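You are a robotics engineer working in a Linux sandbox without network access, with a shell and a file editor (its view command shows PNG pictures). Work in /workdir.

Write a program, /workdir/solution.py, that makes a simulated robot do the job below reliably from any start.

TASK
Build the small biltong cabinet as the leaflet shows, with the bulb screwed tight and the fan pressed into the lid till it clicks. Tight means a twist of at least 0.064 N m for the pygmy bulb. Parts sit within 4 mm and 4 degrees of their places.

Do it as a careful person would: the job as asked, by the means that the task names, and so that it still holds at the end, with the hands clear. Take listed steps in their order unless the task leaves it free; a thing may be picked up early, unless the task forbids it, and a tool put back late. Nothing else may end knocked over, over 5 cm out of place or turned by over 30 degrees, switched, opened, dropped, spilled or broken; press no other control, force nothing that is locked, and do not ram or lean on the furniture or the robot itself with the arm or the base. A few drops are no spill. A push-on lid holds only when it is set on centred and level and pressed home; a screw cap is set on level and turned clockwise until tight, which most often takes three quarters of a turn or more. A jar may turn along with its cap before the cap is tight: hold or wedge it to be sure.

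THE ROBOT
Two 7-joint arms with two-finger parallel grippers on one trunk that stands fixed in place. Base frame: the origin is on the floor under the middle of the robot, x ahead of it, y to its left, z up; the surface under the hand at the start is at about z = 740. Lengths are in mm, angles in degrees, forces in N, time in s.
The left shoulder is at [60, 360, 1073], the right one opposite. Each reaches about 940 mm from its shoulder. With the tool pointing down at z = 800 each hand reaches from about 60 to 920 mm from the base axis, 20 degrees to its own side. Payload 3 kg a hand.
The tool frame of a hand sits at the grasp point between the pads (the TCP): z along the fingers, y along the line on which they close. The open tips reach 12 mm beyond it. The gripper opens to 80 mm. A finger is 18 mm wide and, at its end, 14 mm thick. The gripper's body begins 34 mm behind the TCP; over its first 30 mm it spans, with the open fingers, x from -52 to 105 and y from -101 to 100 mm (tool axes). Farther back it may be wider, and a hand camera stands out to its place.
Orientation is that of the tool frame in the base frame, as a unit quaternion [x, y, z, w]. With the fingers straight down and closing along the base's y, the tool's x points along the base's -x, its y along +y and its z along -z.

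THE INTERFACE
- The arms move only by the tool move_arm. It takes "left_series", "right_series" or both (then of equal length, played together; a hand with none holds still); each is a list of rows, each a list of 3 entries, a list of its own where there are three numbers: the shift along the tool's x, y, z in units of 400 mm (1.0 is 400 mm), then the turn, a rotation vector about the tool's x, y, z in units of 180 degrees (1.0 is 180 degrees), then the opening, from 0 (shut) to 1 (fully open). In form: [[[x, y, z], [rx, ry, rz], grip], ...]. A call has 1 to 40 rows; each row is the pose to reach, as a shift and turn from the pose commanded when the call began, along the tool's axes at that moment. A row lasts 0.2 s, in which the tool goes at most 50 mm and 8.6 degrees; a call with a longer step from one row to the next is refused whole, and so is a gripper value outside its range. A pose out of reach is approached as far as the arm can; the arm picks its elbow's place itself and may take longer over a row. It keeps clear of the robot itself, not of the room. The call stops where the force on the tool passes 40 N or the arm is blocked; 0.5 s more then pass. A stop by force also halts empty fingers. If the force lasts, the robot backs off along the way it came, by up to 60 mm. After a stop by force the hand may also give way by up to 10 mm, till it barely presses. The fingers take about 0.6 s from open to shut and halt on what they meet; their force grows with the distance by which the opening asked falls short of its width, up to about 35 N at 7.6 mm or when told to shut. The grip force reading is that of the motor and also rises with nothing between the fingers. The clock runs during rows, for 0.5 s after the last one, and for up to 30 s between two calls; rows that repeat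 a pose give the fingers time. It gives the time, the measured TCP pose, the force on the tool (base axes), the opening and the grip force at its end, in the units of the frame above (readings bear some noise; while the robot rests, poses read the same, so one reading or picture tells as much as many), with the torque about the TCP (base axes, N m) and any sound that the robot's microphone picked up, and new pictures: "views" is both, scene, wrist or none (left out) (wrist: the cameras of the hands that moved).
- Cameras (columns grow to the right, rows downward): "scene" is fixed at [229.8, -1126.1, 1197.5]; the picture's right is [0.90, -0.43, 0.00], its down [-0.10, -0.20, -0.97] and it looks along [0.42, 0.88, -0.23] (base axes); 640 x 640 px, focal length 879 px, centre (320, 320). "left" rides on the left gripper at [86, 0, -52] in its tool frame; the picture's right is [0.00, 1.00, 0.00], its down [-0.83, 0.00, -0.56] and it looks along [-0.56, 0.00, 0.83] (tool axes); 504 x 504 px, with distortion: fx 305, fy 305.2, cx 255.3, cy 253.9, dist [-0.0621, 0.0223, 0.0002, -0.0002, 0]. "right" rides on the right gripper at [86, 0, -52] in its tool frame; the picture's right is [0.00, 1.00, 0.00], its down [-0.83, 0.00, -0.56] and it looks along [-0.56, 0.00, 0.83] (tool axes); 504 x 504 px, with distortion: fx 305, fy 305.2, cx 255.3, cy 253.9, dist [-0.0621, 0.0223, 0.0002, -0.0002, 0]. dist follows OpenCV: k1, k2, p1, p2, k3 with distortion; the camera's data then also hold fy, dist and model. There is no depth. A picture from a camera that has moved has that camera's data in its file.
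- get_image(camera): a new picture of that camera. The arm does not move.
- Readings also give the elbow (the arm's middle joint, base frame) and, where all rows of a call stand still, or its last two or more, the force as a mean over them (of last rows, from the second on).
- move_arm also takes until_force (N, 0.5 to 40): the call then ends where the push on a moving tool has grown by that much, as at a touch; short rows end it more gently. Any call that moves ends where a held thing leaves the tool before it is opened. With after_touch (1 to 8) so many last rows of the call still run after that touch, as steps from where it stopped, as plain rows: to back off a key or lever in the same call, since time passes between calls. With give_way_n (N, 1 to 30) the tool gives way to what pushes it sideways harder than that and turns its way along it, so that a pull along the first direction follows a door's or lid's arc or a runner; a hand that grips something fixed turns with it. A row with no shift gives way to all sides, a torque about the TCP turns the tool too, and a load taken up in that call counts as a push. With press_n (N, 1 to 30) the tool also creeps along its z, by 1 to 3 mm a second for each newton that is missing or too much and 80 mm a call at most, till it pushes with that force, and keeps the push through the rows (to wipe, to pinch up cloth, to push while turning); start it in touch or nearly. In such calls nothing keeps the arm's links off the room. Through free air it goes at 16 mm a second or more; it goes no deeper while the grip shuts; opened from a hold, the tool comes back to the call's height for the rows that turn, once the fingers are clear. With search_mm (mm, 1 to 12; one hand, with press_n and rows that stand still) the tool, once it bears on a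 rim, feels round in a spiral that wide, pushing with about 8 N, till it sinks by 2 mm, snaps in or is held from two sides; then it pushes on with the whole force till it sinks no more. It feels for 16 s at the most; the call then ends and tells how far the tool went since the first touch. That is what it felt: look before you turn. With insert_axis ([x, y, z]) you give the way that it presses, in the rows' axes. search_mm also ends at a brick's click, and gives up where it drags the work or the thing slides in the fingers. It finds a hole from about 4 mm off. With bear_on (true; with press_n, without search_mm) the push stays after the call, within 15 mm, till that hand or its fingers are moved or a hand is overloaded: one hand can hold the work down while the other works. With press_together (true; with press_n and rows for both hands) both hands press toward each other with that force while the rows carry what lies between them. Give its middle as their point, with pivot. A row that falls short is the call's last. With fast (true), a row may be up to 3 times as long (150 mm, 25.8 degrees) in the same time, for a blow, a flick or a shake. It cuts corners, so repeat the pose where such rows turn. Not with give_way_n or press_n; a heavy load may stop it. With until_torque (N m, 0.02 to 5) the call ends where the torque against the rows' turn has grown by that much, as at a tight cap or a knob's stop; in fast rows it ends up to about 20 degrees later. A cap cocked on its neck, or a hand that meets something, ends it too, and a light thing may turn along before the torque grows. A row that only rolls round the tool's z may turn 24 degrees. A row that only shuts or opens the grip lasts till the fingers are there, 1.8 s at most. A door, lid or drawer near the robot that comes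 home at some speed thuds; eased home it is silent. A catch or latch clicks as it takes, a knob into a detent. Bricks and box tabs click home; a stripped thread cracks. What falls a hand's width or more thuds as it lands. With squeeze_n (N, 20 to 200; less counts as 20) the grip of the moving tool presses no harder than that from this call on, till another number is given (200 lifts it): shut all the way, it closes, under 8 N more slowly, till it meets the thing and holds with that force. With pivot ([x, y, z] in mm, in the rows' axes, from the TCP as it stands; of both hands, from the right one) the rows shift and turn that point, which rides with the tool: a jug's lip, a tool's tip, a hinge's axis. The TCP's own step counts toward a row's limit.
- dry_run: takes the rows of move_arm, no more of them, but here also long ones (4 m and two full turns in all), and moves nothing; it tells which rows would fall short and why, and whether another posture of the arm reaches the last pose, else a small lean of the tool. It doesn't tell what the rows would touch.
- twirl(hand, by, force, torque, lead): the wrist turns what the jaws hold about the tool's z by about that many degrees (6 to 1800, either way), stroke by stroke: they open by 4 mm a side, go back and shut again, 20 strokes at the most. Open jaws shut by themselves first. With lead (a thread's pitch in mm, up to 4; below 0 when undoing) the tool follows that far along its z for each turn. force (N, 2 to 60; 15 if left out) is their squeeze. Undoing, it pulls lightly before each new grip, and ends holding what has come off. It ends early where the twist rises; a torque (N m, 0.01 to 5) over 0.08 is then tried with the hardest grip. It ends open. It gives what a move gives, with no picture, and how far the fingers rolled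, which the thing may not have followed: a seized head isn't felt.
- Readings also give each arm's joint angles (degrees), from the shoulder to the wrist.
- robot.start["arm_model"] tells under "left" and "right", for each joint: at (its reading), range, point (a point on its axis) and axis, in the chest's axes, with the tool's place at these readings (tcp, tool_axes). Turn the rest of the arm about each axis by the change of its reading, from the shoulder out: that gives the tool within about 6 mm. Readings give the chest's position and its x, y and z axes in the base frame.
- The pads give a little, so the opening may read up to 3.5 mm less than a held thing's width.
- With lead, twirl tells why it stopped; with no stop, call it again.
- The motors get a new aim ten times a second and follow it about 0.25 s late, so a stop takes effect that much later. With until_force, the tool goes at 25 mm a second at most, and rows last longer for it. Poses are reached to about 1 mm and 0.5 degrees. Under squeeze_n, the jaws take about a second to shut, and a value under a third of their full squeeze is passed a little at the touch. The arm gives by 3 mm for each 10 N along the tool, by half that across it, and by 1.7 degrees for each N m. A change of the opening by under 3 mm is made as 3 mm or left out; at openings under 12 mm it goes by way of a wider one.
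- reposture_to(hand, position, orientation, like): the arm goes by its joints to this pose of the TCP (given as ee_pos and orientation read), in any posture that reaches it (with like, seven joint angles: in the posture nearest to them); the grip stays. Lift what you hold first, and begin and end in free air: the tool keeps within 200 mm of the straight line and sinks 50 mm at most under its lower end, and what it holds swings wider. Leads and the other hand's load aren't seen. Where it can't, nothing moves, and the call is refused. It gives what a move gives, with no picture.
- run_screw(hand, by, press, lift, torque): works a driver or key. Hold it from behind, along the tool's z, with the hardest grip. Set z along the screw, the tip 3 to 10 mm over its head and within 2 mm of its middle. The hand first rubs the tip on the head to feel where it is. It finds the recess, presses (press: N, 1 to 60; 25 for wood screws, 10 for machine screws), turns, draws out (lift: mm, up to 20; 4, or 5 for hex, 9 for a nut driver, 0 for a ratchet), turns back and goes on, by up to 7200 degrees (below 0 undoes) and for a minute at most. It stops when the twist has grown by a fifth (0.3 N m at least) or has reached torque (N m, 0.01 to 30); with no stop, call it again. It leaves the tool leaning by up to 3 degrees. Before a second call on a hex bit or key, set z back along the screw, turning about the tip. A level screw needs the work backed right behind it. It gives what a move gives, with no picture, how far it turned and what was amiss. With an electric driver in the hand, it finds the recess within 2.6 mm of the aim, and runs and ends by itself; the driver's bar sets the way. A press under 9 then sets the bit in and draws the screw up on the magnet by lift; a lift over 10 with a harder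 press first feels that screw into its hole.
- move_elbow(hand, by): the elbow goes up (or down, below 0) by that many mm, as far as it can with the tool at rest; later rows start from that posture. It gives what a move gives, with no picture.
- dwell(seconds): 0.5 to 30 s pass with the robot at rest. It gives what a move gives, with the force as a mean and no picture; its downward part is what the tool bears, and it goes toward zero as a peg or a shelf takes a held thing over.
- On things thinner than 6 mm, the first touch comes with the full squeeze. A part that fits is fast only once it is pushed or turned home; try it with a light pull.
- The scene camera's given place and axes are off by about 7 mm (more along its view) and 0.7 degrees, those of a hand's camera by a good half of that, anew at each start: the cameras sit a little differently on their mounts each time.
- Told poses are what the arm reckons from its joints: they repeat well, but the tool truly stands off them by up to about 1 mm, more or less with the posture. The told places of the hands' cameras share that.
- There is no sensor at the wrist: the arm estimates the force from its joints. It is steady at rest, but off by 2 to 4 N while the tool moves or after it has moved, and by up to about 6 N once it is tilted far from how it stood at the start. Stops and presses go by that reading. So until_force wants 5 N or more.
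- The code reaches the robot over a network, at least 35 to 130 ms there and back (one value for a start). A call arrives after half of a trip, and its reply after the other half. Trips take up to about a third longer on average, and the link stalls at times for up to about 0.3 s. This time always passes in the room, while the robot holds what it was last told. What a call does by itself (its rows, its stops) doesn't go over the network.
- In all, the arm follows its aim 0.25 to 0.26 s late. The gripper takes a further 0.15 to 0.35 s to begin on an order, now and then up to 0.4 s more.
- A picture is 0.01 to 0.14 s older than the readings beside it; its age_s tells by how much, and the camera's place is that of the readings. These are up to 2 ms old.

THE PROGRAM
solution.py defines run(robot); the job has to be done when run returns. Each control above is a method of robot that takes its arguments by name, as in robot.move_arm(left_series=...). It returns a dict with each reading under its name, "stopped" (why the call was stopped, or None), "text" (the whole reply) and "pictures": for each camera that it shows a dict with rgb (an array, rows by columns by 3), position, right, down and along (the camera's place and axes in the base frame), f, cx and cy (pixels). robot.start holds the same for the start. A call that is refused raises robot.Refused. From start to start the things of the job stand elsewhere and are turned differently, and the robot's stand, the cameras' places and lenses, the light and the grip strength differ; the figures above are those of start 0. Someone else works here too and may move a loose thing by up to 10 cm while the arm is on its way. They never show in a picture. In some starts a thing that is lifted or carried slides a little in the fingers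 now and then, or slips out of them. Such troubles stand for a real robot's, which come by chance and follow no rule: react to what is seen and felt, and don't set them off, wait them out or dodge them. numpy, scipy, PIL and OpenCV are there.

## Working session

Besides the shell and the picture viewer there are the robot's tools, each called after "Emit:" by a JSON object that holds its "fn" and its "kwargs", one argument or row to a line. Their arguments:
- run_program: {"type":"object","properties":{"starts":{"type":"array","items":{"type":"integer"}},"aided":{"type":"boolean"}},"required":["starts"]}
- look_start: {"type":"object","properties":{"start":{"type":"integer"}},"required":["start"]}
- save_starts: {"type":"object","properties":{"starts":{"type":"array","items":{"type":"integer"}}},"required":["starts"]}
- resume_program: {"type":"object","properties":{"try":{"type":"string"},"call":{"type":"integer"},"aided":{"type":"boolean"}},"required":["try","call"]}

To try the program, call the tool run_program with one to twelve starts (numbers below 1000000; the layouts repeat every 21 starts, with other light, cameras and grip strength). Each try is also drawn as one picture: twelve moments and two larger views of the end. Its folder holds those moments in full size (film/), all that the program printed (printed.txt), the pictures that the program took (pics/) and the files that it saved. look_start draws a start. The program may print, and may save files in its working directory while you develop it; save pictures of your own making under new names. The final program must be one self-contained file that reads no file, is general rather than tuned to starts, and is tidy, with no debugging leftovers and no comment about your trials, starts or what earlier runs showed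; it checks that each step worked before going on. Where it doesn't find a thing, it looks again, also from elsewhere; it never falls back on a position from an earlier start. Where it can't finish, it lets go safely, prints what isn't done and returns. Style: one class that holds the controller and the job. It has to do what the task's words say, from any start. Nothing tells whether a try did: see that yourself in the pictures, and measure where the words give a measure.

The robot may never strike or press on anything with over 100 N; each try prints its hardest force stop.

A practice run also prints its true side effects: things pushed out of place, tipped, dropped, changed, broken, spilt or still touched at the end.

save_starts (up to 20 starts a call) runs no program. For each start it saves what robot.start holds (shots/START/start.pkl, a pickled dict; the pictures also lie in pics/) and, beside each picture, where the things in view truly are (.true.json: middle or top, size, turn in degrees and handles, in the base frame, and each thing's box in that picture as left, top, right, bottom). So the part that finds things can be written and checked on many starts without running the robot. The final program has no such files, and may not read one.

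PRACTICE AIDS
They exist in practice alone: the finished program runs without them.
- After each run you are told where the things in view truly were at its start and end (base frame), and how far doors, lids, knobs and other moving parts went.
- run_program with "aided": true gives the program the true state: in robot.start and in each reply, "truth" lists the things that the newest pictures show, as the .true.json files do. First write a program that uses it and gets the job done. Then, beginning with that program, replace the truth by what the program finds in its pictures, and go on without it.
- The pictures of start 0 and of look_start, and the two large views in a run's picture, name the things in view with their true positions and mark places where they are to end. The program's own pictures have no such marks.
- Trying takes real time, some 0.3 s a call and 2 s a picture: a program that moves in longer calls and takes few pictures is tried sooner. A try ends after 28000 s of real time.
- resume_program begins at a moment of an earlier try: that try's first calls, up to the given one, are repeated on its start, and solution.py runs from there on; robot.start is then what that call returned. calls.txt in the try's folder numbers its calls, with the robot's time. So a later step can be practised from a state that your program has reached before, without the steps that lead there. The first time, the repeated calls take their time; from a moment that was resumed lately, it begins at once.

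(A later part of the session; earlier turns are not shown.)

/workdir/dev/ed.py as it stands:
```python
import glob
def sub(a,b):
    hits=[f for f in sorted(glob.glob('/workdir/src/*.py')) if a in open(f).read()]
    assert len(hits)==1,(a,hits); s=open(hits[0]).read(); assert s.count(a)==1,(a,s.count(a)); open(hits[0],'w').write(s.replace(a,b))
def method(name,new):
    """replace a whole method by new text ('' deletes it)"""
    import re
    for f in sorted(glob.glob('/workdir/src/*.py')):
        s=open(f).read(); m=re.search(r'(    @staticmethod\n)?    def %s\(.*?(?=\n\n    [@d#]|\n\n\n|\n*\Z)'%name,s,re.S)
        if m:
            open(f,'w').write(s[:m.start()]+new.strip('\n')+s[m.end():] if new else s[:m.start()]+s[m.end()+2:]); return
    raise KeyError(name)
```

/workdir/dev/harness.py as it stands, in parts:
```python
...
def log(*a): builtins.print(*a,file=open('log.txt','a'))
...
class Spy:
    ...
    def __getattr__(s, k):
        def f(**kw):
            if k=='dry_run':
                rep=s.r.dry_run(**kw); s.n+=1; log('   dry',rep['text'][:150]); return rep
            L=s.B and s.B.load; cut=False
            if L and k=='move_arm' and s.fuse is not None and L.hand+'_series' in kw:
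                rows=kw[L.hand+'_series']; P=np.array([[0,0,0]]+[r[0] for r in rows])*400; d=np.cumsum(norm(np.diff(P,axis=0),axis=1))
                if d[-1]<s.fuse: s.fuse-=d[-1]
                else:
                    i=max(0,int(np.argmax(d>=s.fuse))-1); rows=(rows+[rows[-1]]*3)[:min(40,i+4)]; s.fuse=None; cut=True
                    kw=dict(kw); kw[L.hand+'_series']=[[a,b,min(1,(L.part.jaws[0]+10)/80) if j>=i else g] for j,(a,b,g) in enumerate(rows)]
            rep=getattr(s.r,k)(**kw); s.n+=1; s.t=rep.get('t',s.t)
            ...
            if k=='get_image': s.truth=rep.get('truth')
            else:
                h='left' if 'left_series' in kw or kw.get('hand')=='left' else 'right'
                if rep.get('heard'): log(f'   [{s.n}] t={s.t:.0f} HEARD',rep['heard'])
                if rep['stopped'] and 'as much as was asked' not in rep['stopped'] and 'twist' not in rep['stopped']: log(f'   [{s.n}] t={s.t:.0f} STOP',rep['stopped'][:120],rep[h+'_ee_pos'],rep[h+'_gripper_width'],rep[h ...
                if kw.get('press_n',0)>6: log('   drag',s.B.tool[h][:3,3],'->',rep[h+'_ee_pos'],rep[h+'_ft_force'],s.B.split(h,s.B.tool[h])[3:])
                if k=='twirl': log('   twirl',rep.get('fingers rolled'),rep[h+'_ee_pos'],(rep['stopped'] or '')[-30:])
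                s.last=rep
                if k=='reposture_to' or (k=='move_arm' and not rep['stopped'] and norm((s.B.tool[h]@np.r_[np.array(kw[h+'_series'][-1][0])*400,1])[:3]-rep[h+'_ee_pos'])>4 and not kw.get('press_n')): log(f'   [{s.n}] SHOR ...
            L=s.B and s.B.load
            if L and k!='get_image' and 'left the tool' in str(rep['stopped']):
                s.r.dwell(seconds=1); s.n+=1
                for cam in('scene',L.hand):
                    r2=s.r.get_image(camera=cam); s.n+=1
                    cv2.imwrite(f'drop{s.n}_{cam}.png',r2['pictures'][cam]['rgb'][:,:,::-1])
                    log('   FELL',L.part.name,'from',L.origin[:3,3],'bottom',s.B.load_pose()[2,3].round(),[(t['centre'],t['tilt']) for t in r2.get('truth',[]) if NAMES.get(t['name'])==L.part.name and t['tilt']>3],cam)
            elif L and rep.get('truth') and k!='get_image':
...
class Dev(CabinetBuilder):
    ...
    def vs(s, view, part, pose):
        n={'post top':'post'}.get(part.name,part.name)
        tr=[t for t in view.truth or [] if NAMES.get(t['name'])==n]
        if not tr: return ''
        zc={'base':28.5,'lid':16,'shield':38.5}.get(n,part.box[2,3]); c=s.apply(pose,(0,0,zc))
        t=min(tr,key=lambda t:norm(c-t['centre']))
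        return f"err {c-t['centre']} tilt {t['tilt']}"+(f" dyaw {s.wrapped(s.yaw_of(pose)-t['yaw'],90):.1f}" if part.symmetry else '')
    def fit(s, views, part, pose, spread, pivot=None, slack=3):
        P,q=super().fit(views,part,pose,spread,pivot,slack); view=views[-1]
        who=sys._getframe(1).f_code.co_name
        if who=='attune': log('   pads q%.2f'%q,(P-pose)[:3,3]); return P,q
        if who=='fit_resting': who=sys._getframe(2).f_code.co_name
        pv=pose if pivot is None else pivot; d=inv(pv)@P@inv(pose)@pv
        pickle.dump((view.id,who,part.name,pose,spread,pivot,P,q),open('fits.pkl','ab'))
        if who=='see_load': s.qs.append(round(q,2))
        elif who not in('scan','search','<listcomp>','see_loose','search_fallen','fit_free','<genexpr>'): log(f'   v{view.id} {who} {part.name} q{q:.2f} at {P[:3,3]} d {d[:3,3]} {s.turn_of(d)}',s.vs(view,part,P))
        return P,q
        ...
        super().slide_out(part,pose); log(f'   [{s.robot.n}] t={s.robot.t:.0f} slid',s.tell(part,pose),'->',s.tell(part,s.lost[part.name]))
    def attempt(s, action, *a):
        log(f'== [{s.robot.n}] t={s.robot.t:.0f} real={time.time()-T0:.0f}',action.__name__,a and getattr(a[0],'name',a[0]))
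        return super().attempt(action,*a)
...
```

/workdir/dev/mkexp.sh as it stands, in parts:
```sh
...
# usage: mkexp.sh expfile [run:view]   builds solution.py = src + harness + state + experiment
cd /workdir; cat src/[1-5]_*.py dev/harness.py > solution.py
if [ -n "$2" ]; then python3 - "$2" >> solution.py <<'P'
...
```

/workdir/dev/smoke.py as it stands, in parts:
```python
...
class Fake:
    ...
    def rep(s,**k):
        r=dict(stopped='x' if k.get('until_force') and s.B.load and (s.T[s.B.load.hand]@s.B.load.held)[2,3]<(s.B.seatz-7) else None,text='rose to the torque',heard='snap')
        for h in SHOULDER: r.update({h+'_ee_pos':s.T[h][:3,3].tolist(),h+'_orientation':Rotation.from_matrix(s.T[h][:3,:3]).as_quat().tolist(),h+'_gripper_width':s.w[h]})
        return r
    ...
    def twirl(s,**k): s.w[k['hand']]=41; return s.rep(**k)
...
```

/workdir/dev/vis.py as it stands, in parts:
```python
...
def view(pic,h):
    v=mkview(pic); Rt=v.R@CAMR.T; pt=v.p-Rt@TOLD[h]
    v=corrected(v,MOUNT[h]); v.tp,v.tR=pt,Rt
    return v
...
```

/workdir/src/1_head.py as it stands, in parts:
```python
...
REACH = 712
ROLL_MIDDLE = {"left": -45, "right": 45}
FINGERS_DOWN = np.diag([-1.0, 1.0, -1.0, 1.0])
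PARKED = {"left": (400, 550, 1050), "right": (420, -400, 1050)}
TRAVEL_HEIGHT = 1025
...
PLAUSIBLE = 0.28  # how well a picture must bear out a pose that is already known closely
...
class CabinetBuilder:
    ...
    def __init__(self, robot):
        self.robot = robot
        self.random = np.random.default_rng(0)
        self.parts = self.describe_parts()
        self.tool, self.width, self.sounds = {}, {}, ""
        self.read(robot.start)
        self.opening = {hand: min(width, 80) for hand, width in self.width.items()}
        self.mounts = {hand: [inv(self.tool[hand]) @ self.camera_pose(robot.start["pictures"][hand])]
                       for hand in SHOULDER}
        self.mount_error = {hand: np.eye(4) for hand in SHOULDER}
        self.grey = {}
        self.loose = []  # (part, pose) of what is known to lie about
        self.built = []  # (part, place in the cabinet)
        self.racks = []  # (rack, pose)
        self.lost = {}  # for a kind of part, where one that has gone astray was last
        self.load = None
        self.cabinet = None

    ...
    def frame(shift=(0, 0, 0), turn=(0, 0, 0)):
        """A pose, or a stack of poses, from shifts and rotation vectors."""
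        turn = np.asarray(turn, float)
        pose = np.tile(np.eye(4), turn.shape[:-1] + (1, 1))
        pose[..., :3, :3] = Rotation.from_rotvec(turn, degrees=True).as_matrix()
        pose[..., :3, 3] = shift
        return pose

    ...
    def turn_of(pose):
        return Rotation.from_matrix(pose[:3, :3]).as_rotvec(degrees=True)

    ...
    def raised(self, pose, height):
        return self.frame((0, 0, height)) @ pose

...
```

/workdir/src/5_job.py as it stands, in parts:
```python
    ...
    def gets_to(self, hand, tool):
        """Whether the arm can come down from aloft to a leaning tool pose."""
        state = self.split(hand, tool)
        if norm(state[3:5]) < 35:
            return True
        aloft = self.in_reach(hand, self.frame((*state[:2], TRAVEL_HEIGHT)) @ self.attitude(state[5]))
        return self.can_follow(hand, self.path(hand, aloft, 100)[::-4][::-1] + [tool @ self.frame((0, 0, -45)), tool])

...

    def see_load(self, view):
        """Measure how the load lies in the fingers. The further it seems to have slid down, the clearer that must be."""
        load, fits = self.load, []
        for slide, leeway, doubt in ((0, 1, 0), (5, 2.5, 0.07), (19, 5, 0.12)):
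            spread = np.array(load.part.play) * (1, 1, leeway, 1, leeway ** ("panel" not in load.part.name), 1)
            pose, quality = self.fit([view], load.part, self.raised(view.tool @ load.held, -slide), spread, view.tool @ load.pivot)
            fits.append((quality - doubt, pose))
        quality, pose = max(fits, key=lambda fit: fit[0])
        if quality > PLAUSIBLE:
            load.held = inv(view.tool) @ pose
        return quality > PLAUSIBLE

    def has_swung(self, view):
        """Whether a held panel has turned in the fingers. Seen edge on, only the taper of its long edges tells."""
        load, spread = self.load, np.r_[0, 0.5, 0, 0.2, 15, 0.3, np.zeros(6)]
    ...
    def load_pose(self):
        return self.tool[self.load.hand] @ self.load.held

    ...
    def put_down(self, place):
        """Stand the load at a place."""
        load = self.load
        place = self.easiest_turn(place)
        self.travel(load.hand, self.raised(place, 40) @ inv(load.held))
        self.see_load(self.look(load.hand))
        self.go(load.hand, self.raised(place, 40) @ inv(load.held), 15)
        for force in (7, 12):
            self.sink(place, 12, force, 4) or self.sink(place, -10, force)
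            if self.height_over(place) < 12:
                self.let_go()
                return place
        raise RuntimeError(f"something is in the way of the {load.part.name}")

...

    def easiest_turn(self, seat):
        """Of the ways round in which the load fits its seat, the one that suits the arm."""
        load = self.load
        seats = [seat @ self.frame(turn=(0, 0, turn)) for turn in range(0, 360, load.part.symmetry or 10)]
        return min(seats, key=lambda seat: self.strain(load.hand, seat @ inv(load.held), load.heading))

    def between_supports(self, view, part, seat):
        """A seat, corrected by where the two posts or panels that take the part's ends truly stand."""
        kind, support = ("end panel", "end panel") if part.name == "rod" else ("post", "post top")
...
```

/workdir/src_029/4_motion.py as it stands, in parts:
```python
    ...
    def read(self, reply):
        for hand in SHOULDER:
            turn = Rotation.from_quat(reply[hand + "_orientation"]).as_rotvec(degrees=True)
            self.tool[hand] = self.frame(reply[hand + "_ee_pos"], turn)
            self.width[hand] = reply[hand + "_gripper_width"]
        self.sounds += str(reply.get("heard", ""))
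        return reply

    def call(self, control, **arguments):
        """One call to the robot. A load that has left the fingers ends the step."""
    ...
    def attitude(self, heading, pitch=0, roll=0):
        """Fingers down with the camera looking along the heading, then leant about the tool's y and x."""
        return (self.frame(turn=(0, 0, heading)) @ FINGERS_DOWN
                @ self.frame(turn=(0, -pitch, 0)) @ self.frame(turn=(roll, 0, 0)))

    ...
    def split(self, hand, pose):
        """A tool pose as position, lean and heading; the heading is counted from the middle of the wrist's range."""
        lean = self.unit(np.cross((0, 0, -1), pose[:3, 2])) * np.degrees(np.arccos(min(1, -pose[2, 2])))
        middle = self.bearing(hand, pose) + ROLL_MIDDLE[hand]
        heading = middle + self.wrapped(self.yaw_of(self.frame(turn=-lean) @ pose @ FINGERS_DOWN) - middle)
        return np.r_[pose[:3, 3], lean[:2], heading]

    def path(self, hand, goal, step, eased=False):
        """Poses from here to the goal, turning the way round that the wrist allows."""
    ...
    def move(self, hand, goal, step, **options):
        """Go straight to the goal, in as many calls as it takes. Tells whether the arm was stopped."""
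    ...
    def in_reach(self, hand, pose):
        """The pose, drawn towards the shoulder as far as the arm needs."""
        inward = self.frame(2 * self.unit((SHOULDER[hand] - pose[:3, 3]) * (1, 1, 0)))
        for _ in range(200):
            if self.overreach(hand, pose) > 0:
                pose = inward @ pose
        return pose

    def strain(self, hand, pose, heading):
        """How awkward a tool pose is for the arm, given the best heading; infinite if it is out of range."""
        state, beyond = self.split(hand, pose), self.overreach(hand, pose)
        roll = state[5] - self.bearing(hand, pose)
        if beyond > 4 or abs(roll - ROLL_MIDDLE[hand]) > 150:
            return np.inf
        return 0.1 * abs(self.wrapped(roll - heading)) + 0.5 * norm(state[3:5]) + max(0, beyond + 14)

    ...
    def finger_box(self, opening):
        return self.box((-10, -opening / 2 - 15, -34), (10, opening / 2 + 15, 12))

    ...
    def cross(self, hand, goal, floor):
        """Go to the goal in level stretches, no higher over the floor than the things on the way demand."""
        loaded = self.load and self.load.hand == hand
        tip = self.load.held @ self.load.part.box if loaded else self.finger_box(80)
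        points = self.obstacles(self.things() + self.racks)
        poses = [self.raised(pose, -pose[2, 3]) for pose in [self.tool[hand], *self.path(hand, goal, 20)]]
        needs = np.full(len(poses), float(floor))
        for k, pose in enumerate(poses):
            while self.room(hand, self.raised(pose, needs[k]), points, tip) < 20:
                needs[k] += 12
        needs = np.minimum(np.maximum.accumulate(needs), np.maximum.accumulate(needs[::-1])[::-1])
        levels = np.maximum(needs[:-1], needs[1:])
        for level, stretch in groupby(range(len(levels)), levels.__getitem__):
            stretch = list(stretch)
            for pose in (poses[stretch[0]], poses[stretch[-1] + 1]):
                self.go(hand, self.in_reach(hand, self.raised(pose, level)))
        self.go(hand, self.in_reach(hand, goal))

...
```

```bash
cd /workdir/dev; cat > p6.py <<'E'
from ed import *
method('see_load','''
    def see_load(self, view):
        """Measure how the load lies in the fingers. The further it seems to have slid down, the clearer that must be."""
        load, part, fits = self.load, self.load.part, []
        for slide, leeway, doubt in ((0, 1, 0), (5, 2.5, 0.05), (19, 5, 0.08)):
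            if slide < part.bulk[:, 2].max() - part.grip[1] + 15:
                spread = np.array(part.play) * (1, 1, leeway, 1, 1 if "panel" in part.name else leeway, 1)
                pose, quality = self.fit([view], part, self.raised(self.load_pose(), -slide), spread, view.tool @ load.pivot)
                fits.append((quality - doubt, pose))
        quality, pose = max(fits, key=lambda fit: fit[0])
        if quality > PLAUSIBLE:
            load.held = inv(view.tool) @ pose
        return quality > PLAUSIBLE
''')
sub("""self.tool, self.width, self.sounds = {}, {}, \"\"""","""self.tool, self.width, self.joints, self.sounds = {}, {}, {}, \"\"""")
sub("""            self.width[hand] = reply[hand + "_gripper_width"]
""","""            self.width[hand], self.joints[hand] = reply[hand + "_gripper_width"], reply[hand + "_joint angles"]
""")
sub("""        self.read(robot.start)
""","""        self.read(robot.start)
        self.first_posture = dict(self.joints)
""")
method('fly','''
    def holds(self, hand):
        return bool(self.load) and self.load.hand == hand

    def unwind(self, hand):
        """Rise, and take the first posture again if the arm has wound its upper joints against each other."""
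        if abs(self.joints[hand][2]) > WOUND and not self.holds(hand):
            state = self.split(hand, self.tool[hand])
            self.move(hand, self.in_reach(hand, self.frame((*state[:2], PARKED[hand][2] + 30)) @ self.attitude(state[5])), 30)
            self.call("reposture_to", hand=hand, position=list(PARKED[hand]), like=list(self.first_posture[hand]),
                      orientation=Rotation.from_matrix(FINGERS_DOWN[:3, :3]).as_quat().tolist())

    def fly(self, hand, goal):
        """Carry a load low, and an empty hand high. A steep lean is taken up and given up aloft, on the spot."""
        if norm(self.split(hand, self.tool[hand])[3:5]) < 55:
            self.unwind(hand)
        states = np.array([self.split(hand, pose) for pose in (self.tool[hand], goal)])
        floor = states[:, 2].min() if self.holds(hand) else max(TRAVEL_HEIGHT, *states[:, 2])
        for x, y, _, *lean, heading in states:
            if norm(lean) > 55 and norm((states[1] - states[0])[3:5]) > 30:
                floor = TRAVEL_HEIGHT
                self.cross(hand, self.frame((x, y, floor)) @ self.attitude(heading), floor)
        self.cross(hand, goal, floor)
''')
sub("""        loaded = self.load and self.load.hand == hand
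        tip = self.load.held @ self.load.part.box if loaded else self.finger_box(80)""","""        tip = self.load.held @ self.load.part.box if self.holds(hand) else self.finger_box(80)""")
sub("""ROLL_MIDDLE = {"left": -45, "right": 45}
""","""ROLL_MIDDLE = {"left": -45, "right": 45}
WOUND = 65  # the third joint's angle beyond which the first may run into its limit
""")
method('easiest_turn','''
    def easiest_turn(self, seat):
        """Of the ways round in which the load fits its seat, the one that suits the arm."""
        load = self.load
        seats = [seat @ self.frame(turn=(0, 0, turn)) for turn in range(0, 360, load.part.symmetry or 10)]
        seats.sort(key=lambda seat: self.strain(load.hand, seat @ inv(load.held), load.heading))
        return next((seat for seat in seats if self.gets_to(load.hand, self.raised(seat, -30) @ inv(load.held))), seats[0])
''')
E
python3 p6.py; cd ..; python3 - <<'E'
s=open('dev/harness.py').read()
s=s.replace("""    def attempt(s, action, *a):
        log(f'== [{s.robot.n}] t={s.robot.t:.0f} real={time.time()-T0:.0f}',action.__name__,a and getattr(a[0],'name',a[0]))""","""    def has_swung(s, view):
        h=s.load.held; r=super().has_swung(view); log(f'   v{view.id} swung',r,s.turn_of(inv(h)@s.load.held),s.vs(view,s.load.part,s.load_pose())); return r
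    def attempt(s, action, *a):
        log(f'== [{s.robot.n}] t={s.robot.t:.0f} real={time.time()-T0:.0f}',action.__name__,a and getattr(a[0],'name',a[0]),'J',*[np.round(j[:3]).astype(int) for j in s.joints.values()])""")
s=s.replace("if k=='reposture_to' or","if k=='reposture_to': log(f'   [{s.n}] REPOSTURE',s.B.joints[h],'->',rep[h+'_joint angles'])\n                if")
s=s.replace("log('   dry',rep['text'][:150])","log('   dry',rep['text'][:60])")
open('dev/harness.py','w').write(s)
E
grep -n "REPOSTURE" -A1 dev/harness.py | cut -c1-200; cat dev/smoke.py | head -50
```

```text
34:                if k=='reposture_to': log(f'   [{s.n}] REPOSTURE',s.B.joints[h],'->',rep[h+'_joint angles'])
35-                if (k=='move_arm' and not rep['stopped'] and norm((s.B.tool[h]@np.r_[np.array(kw[h+'_series'][-1][0])*400,1])[:3]-rep[h+'_ee_pos'])>4 and not kw.get('press_n')): log(f'   [{s.n}] SH
from t1 import *
class Fake:
    class Refused(Exception): pass
    def __init__(s,st):
        s.start=st; s.B=None; s.n=0; s.rows=0; s.worst=-99; s.roll=0
        s.T={h:CabinetBuilder.frame(st[h+'_ee_pos'],Rotation.from_quat(st[h+'_orientation']).as_rotvec(degrees=True)) for h in SHOULDER}; s.w={h:80 for h in SHOULDER}
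        s.M={h:inv(s.T[h])@CabinetBuilder.camera_pose(CabinetBuilder,st['pictures'][h]) for h in SHOULDER}
    def rep(s,**k):
        r=dict(stopped='x' if k.get('until_force') and s.B.load and (s.T[s.B.load.hand]@s.B.load.held)[2,3]<(s.B.seatz-7) else None,text='rose to the torque',heard='snap')
        for h in SHOULDER: r.update({h+'_ee_pos':s.T[h][:3,3].tolist(),h+'_orientation':Rotation.from_matrix(s.T[h][:3,:3]).as_quat().tolist(),h+'_gripper_width':s.w[h]})
        return r
    def move_arm(s,**k):
        h='left' if 'left_series' in k else 'right'; rows=k[h+'_series']; assert 1<=len(rows)<=40; json.dumps(k); s.n+=1; s.rows+=len(rows); T0=s.T[h]
        for d,r,g in rows:
            T=T0@s.B.frame(np.array(d)*400,np.array(r)*180); D=inv(s.T[h])@T
            assert norm(D[:3,3])<=50 and norm(s.B.turn_of(D))<=8.6,(D,h); assert 0<=g<=1
            s.T[h]=T; s.worst=max(s.worst,s.B.overreach(h,T)); s.roll=max(s.roll,abs(s.B.split(h,T)[5]-s.B.bearing(h,T)-ROLL_MIDDLE[h]))
        s.w[h]=g*80 if g>0 else s.B.cur.jaws[0]
        return s.rep(**k)
    def twirl(s,**k): s.w[k['hand']]=41; return s.rep(**k)
    def get_image(s,camera):
        C=s.T[camera]@s.M[camera]; p=dict(s.start['pictures'][camera],position=C[:3,3],right=C[:3,0],down=C[:3,1],along=C[:3,2]); s.pics=getattr(s,'pics',0)+1; return {'pictures':{camera:p}}
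class S(CabinetBuilder):
    def fit(s,views,part,pose,spread,pivot=None,slack=3):
        view=views[-1]; n=len(s.outline(view,s.shape_at(part,pose),s.screens(view,part,pose))[0])
        if (V or n<25) and sys._getframe(2).f_code.co_name!="scan": print('   ',sys._getframe(1).f_code.co_name,part.name,n,s.split(view.hand,view.tool))
        return pose,1.
    seatz=0
    def slides_home(s,seat): s.seatz=seat[2,3]+s.load.part.stop; r=super().slides_home(seat); s.seatz=0; return r
    def refine(s,*a): return np.zeros(12)
    def search(s,view,part,height,count=1):
        return [(s.frame(t['centre'][:2]+[0],(0,0,t['yaw']+OFF.get(part.name,90)))@s.frame((0,0,height)),1.) for t in s.truth if NAMES.get(t['name'])==part.name]
    def fetch(s,part): s.cur=part; super().fetch(part); V and print('fetch',part.name,s.split(s.load.hand,s.tool[s.load.hand]))
    def quality(s,*a): return 1
    def choose_grasp(s,part,pose):
        w=super().choose_grasp(part,pose)
        if part.name in('base','shield','lid','fan') or not w or w.cost>60: s.log.append(f"{part.name}:"+(f"{w.hand[0]}{s.split(w.hand,pose@w.tool)[5]:.0f}/{norm(s.split(w.hand,pose@w.tool)[3:5]):.0f}/c{w.cost:.0f}" if w else 'NONE'))
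        return w
OFF={'rod':0,'end panel':0,'clear panel':0}
V=sys.argv[1]=='v'
for k in map(int,sys.argv[2:]):
    st=pickle.load(open(f'/workdir/shots/{k}/start.pkl','rb')); R=Fake(st); B=R.B=S(R); B.log=[]
    B.truth=json.load(open(f'/workdir/shots/{k}/pics/000_scene.true.json'))['things']
    t0=time.time(); B.build(); print(k,R.n,R.rows,R.pics,'over %.0f roll %.0f'%(R.worst,R.roll),'%.0fs'%(time.time()-t0),*B.log)
```

```bash
cd /workdir; python3 - <<'E'
import sys; sys.path.insert(0,'dev')
from ed import *
sub("if norm(state[3:5]) < 35:","if norm(state[3:5]) < 25:")
s=open('dev/smoke.py').read()
s=s.replace("h+'_gripper_width':s.w[h]})","h+'_gripper_width':s.w[h],h+'_joint angles':[0]*7})").replace("    def twirl(","    def dry_run(s,**k): return {'text':'every row is in reach'}\n    def twirl(")
open('dev/smoke.py','w').write(s)
E
python3 dev/smoke.py q 0 7 | cut -c1-150; awk '/v116 scan/{f=1} f' runs/029_start38/log.txt | grep -v "dry" | cut -c1-215 | sed 's/  */ /g' | head -70
```

```text
    between_supports end panel 16 [ 598.   140.  1050.5   -0.     0.    90. ]
The cabinet is built.
0 375 2732 80 over 2 roll 138 11s base:l-9/0/c0 shield:r205/42/c27 fan:r29/0/c0 rod:r90/0/c72 rod:r90/0/c69 lid:r195/21/c12 fan:r20/0/c0
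    between_supports end panel 15 [ 598.   140.  1050.5    0.     0.    90. ]
The cabinet is built.
7 377 2734 80 over 2 roll 134 11s fan:r-48/0/c9 base:l-17/0/c0 shield:r202/33/c18 rod:r90/0/c72 rod:r90/0/c69 lid:r190/21/c11 fan:r20/0/c0
 v116 scan:
 v119 search_fallen clear panel 22s 0.65([939,513,762]|103) 0.64([939,513,762]|77) 0.64([939,513,762]|77) 0.64([939,513,762]|77) truth {(940.0, 513.0, 762.0, 103)}
 v122 confirm ([939,513,762]|103) q 0.63 0.63 0.64 0.63 0.5 0.49 True ([939,513,763]|77) err [-0.8 0.5 1.2] tilt 103 dyaw 0.4
 no grasp clear panel [1020.6 521.7 744.2]
 [844] t=1540 STOP stopped in row 9 (left hand): the force on the tool passed its limit at 57 N (the readings are from after the stop); the [824.2, 497.3, 786.2] 44.2 
 drag [873. 507.3 795.2] -> [824.2, 497.3, 786.2] [6.4, -0.8, 2.2] [ -0.2 -20.1 -0.2]
 [845] t=1542 slid ([939,513,763]|77) -> ([892,502,757]|79)
 v125 search_fallen clear panel 22s 0.68([906,503,767]|72) 0.68([906,503,767]|72) 0.68([906,503,767]|72) 0.68([906,503,767]|72) truth {(907.0, 502.0, 768.0, 107)}
 v128 confirm ([906,503,767]|72) q 0.67 0.67 0.67 0.67 0.52 0.52 True ([906,503,768]|73) err [-0.9 0.6 -0.1] tilt 107 dyaw 0.1
 no grasp clear panel [986.2 505.8 742.8]
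 drag [869. 501.5 793.9] -> [714.9, 477.3, 791.4] [3.2, -2.3, 15.1] [ 0.2 -19.8 -0. ]
 [877] t=1625 slid ([906,503,768]|73) -> ([752,479,766]|73)
 v131 search_fallen clear panel 25s 0.55([755,479,773]|89) 0.55([755,479,773]|89) 0.55([755,479,773]|89) 0.54([755,479,773]|91) truth {(755.0, 480.0, 775.0, 90)}
 v134 confirm ([755,479,773]|89) q 0.56 0.56 0.55 0.55 0.31 0.35 True ([755,479,774]|89) err [ 0.4 -0.6 -0.9] tilt 90 dyaw -0.5
 no grasp clear panel [671.5 474.3 773. ]
 drag [755.2 479.6 790.1] -> [596.5, 455.7, 777.4] [2.5, -2.6, 1.8] [ 0.1 0. 10.4]
 [907] t=1708 slid ([755,479,774]|89) -> ([597,455,761]|89)
 v137 search_fallen clear panel 19s 0.51([673,467,769]|75) 0.51([673,467,769]|75) 0.51([673,467,769]|75) 0.51([673,467,769]|75) truth {(673.0, 468.0, 770.0, 75)}
 v140 confirm ([673,467,769]|75) q 0.57 0.57 0.57 0.57 0.32 0.32 True ([673,467,770]|75) err [-0.4 -0.7 -0.1] tilt 75 dyaw -0.4
 no grasp clear panel [591.7 461.1 748.3]
 drag [672.5 467.1 786.8] -> [560.0, 451.2, 771.3] [1.6, -1.0, 2.3] [ 0. -0.1 20.1]
 [937] t=1783 slid ([673,467,770]|75) -> ([560,451,754]|75)
 v143 search_fallen clear panel 20s 0.53([660,465,765]|76) 0.53([660,465,765]|76) 0.53([660,465,765]|76) 0.52([660,465,765]|75) truth {(660.0, 466.0, 767.0, 76)}
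 v146 confirm ([660,465,765]|76) q 0.58 0.58 0.57 0.57 0.3 0.3 True ([661,465,767]|76) err [ 0.7 -0.6 0.2] tilt 76 dyaw -0.3
 no grasp clear panel [580.2 452.9 746.7]
 drag [660.1 464.7 783.9] -> [560.1, 450.1, 769.9] [1.5, -2.9, 0.8] [ 0.2 0.3 19.9]
 [968] t=1860 slid ([661,465,767]|76) -> ([561,451,753]|76)
 v149 search_fallen clear panel 19s 0.54([656,465,765]|104) 0.54([656,465,765]|76) 0.54([656,465,765]|76) 0.54([656,465,765]|76) truth {(655.0, 465.0, 766.0, 76)}
 v152 confirm ([656,465,765]|104) q 0.56 0.56 0.56 0.56 0.34 0.34 True ([655,464,766]|76) err [ 0.3 -0.8 0.3] tilt 76 dyaw 0.4
 no grasp clear panel [575.2 449.2 745.9]
 drag [655.9 464.3 782.8] -> [559.6, 450.0, 769.5] [1.1, -2.4, 1.3] [ 0.1 0. 20.1]
 [999] t=1936 slid ([655,464,766]|76) -> ([559,450,753]|76)
 v155 search_fallen clear panel 19s 0.55([652,464,765]|104) 0.55([652,464,765]|104) 0.54([652,464,765]|76) 0.54([652,464,765]|76) truth {(654.0, 464.0, 766.0, 76)}
 v158 confirm ([652,464,765]|104) q 0.59 0.59 0.6 0.6 0.29 0.33 True ([653,464,766]|76) err [-0.7 -0.3 -0.3] tilt 76 dyaw 0.2
 no grasp clear panel [573.4 447.4 745.7]
 drag [654. 463.7 782.9] -> [560.4, 450.1, 771.4] [1.3, -1.7, 1.9] [-0.2 -0. 20.1]
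 [1030] t=2012 slid ([653,464,766]|76) -> ([560,450,754]|76)
 v161 search_fallen clear panel 19s 0.54([649,463,763]|104) 0.54([649,463,763]|104) 0.54([649,463,763]|76) 0.54([649,463,763]|76) truth {(649.0, 463.0, 765.0, 76)}
 v164 confirm ([649,463,763]|104) q 0.53 0.53 0.53 0.53 0.32 0.32 True ([649,463,764]|76) err [-0. 0.2 -0.7] tilt 76 dyaw -0.2
 no grasp clear panel [569.2 445.7 744.6]
 drag [649.1 463.5 781.2] -> [559.8, 449.4, 770.1] [2.5, -2.1, 0.9] [ 0. -0.2 20.1]
 [1061] t=2088 slid ([649,463,764]|76) -> ([560,449,753]|76)
 v167 search_fallen clear panel 18s 0.53([642,462,762]|75) 0.53([642,462,762]|75) 0.53([642,462,762]|75) 0.53([642,462,762]|75) truth {(643.0, 463.0, 764.0, 75)}
 v170 confirm ([642,462,762]|75) q 0.56 0.56 0.56 0.56 0.32 0.28 True ([643,462,764]|75) err [ 0.3 -1. 0.2] tilt 75 dyaw -0.5
 no grasp clear panel [564.5 442.9 742.4]
 drag [643.9 461.5 780.4] -> [560.7, 449.4, 767.8] [2.6, -0.3, 3.2] [ 0.1 -0.2 10.2]
 [1092] t=2162 slid ([643,462,764]|75) -> ([560,450,752]|75)
Stopped, as the clear panel can't be taken. Not done: clear panel, rod, rod, rod, lid, fan.
```

View /workdir/runs/029_start38/film.png

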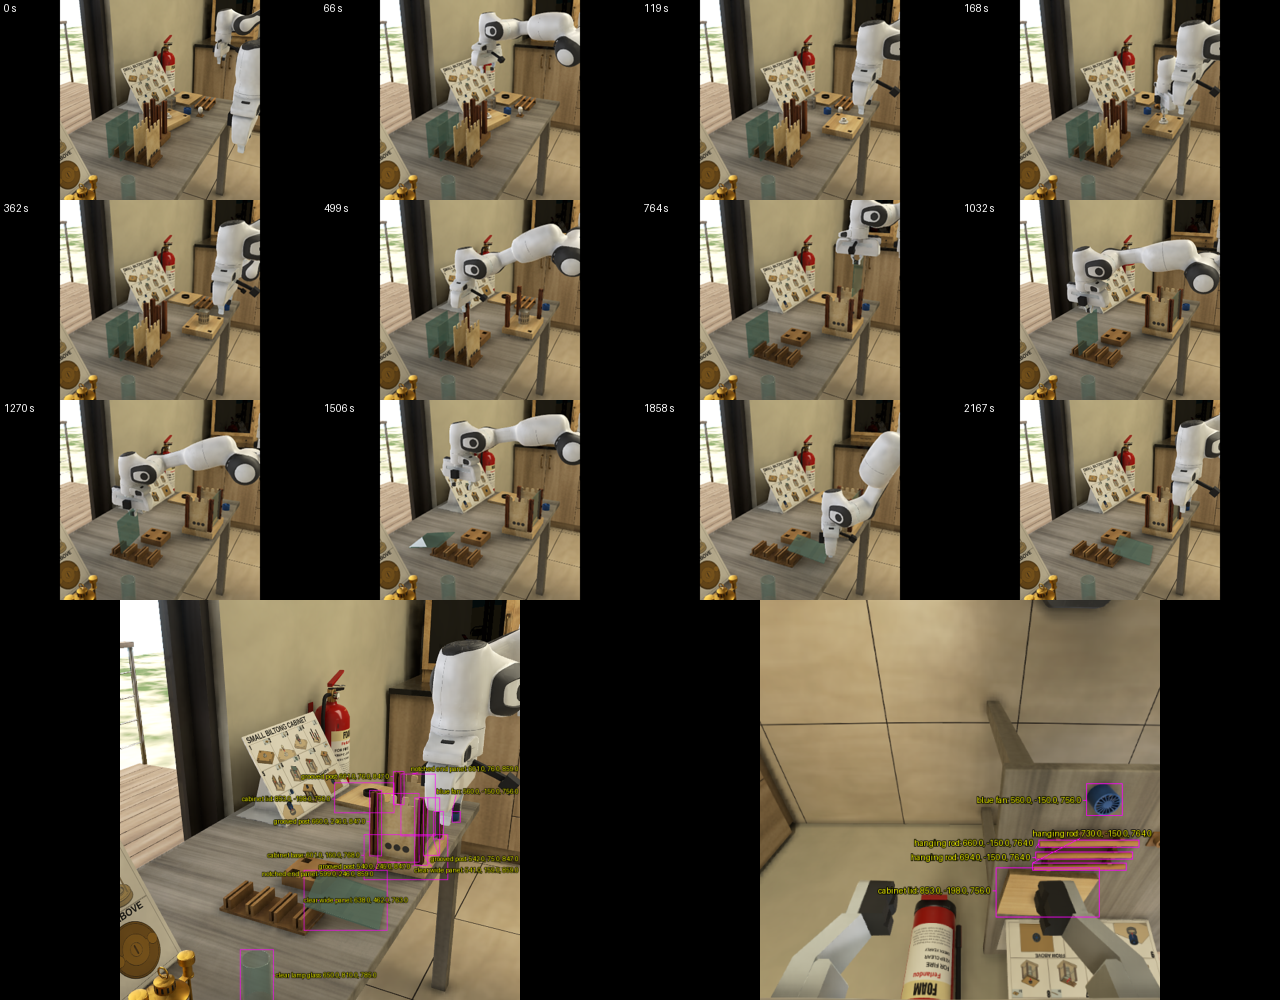

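```bash
cd /workdir && ls && ls dev && wc -l src/* && cat dev/mk.sh dev/mkexp.sh
```

```text
__pycache__
dev
pics
runs
shots
solution.py
src
src_026
src_029
start0
tools_list.py
__pycache__
cam.py
e1.py
e10.py
e11.py
e12.py
e13.py
e14.py
e15.py
e2.py
e3.py
e4.py
e5.py
e6.py
e7.py
e8.py
e9.py
ed.py
explib.py
fitlib.py
harness.py
mk.sh
mkexp.sh
mont.py
p1.py
p2.py
p3.py
p4.py
p5.py
p6.py
refit.py
replay.py
show.py
smoke.py
stats.py
sum.sh
t1.py
t10.py
t11.py
t12.py
t13.py
t14.py
t15.py
t16.py
t17.py
t18.py
t19.py
t2.py
t20.py
t21.py
t22.py
t23.py
t24.py
t25.py
t26.py
t27.py
t3.py
t4.py
t5.py
t6.py
t7.py
t8.py
t9.py
vis.py
x1.py
x2.py
x3.py
  182 src/1_head.py
  121 src/2_parts.py
  298 src/3_vision.py
  197 src/4_motion.py
  601 src/5_job.py
 1399 total
#!/bin/bash
cd /workdir; cat src/[1-5]_*.py > solution.py
[ "$1" = final ] || cat dev/harness.py >> solution.py
python3 -m py_compile solution.py && wc -l solution.py
#!/bin/bash
# usage: mkexp.sh expfile [run:view]   builds solution.py = src + harness + state + experiment
cd /workdir; cat src/[1-5]_*.py dev/harness.py > solution.py
if [ -n "$2" ]; then python3 - "$2" >> solution.py <<'P'
import sys,pickle,base64,numpy as np
run,i=sys.argv[1].split(':'); d=pickle.load(open(f'/workdir/runs/{run}/v{int(i):03d}.pkl','rb'))
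def L(x):
    if isinstance(x,np.ndarray): return ('A',x.tolist())
    if isinstance(x,dict): return {k:L(v) for k,v in x.items()}
    if isinstance(x,(list,tuple)): return [L(v) for v in x]
    if isinstance(x,np.generic): return x.item()
    return x
st={k:d.get(k) for k in('mount_error','greys','loose','built','cabinet','load','opening','racks','lost')}; st['mounts']={h:[np.mean(m,0)]*20 for h,m in d['mounts'].items()}
print('STATE=',repr(L(st))); print('call',d['call'],file=sys.stderr)
P
fi
cat dev/$1 >> solution.py; python3 -m py_compile solution.py
```

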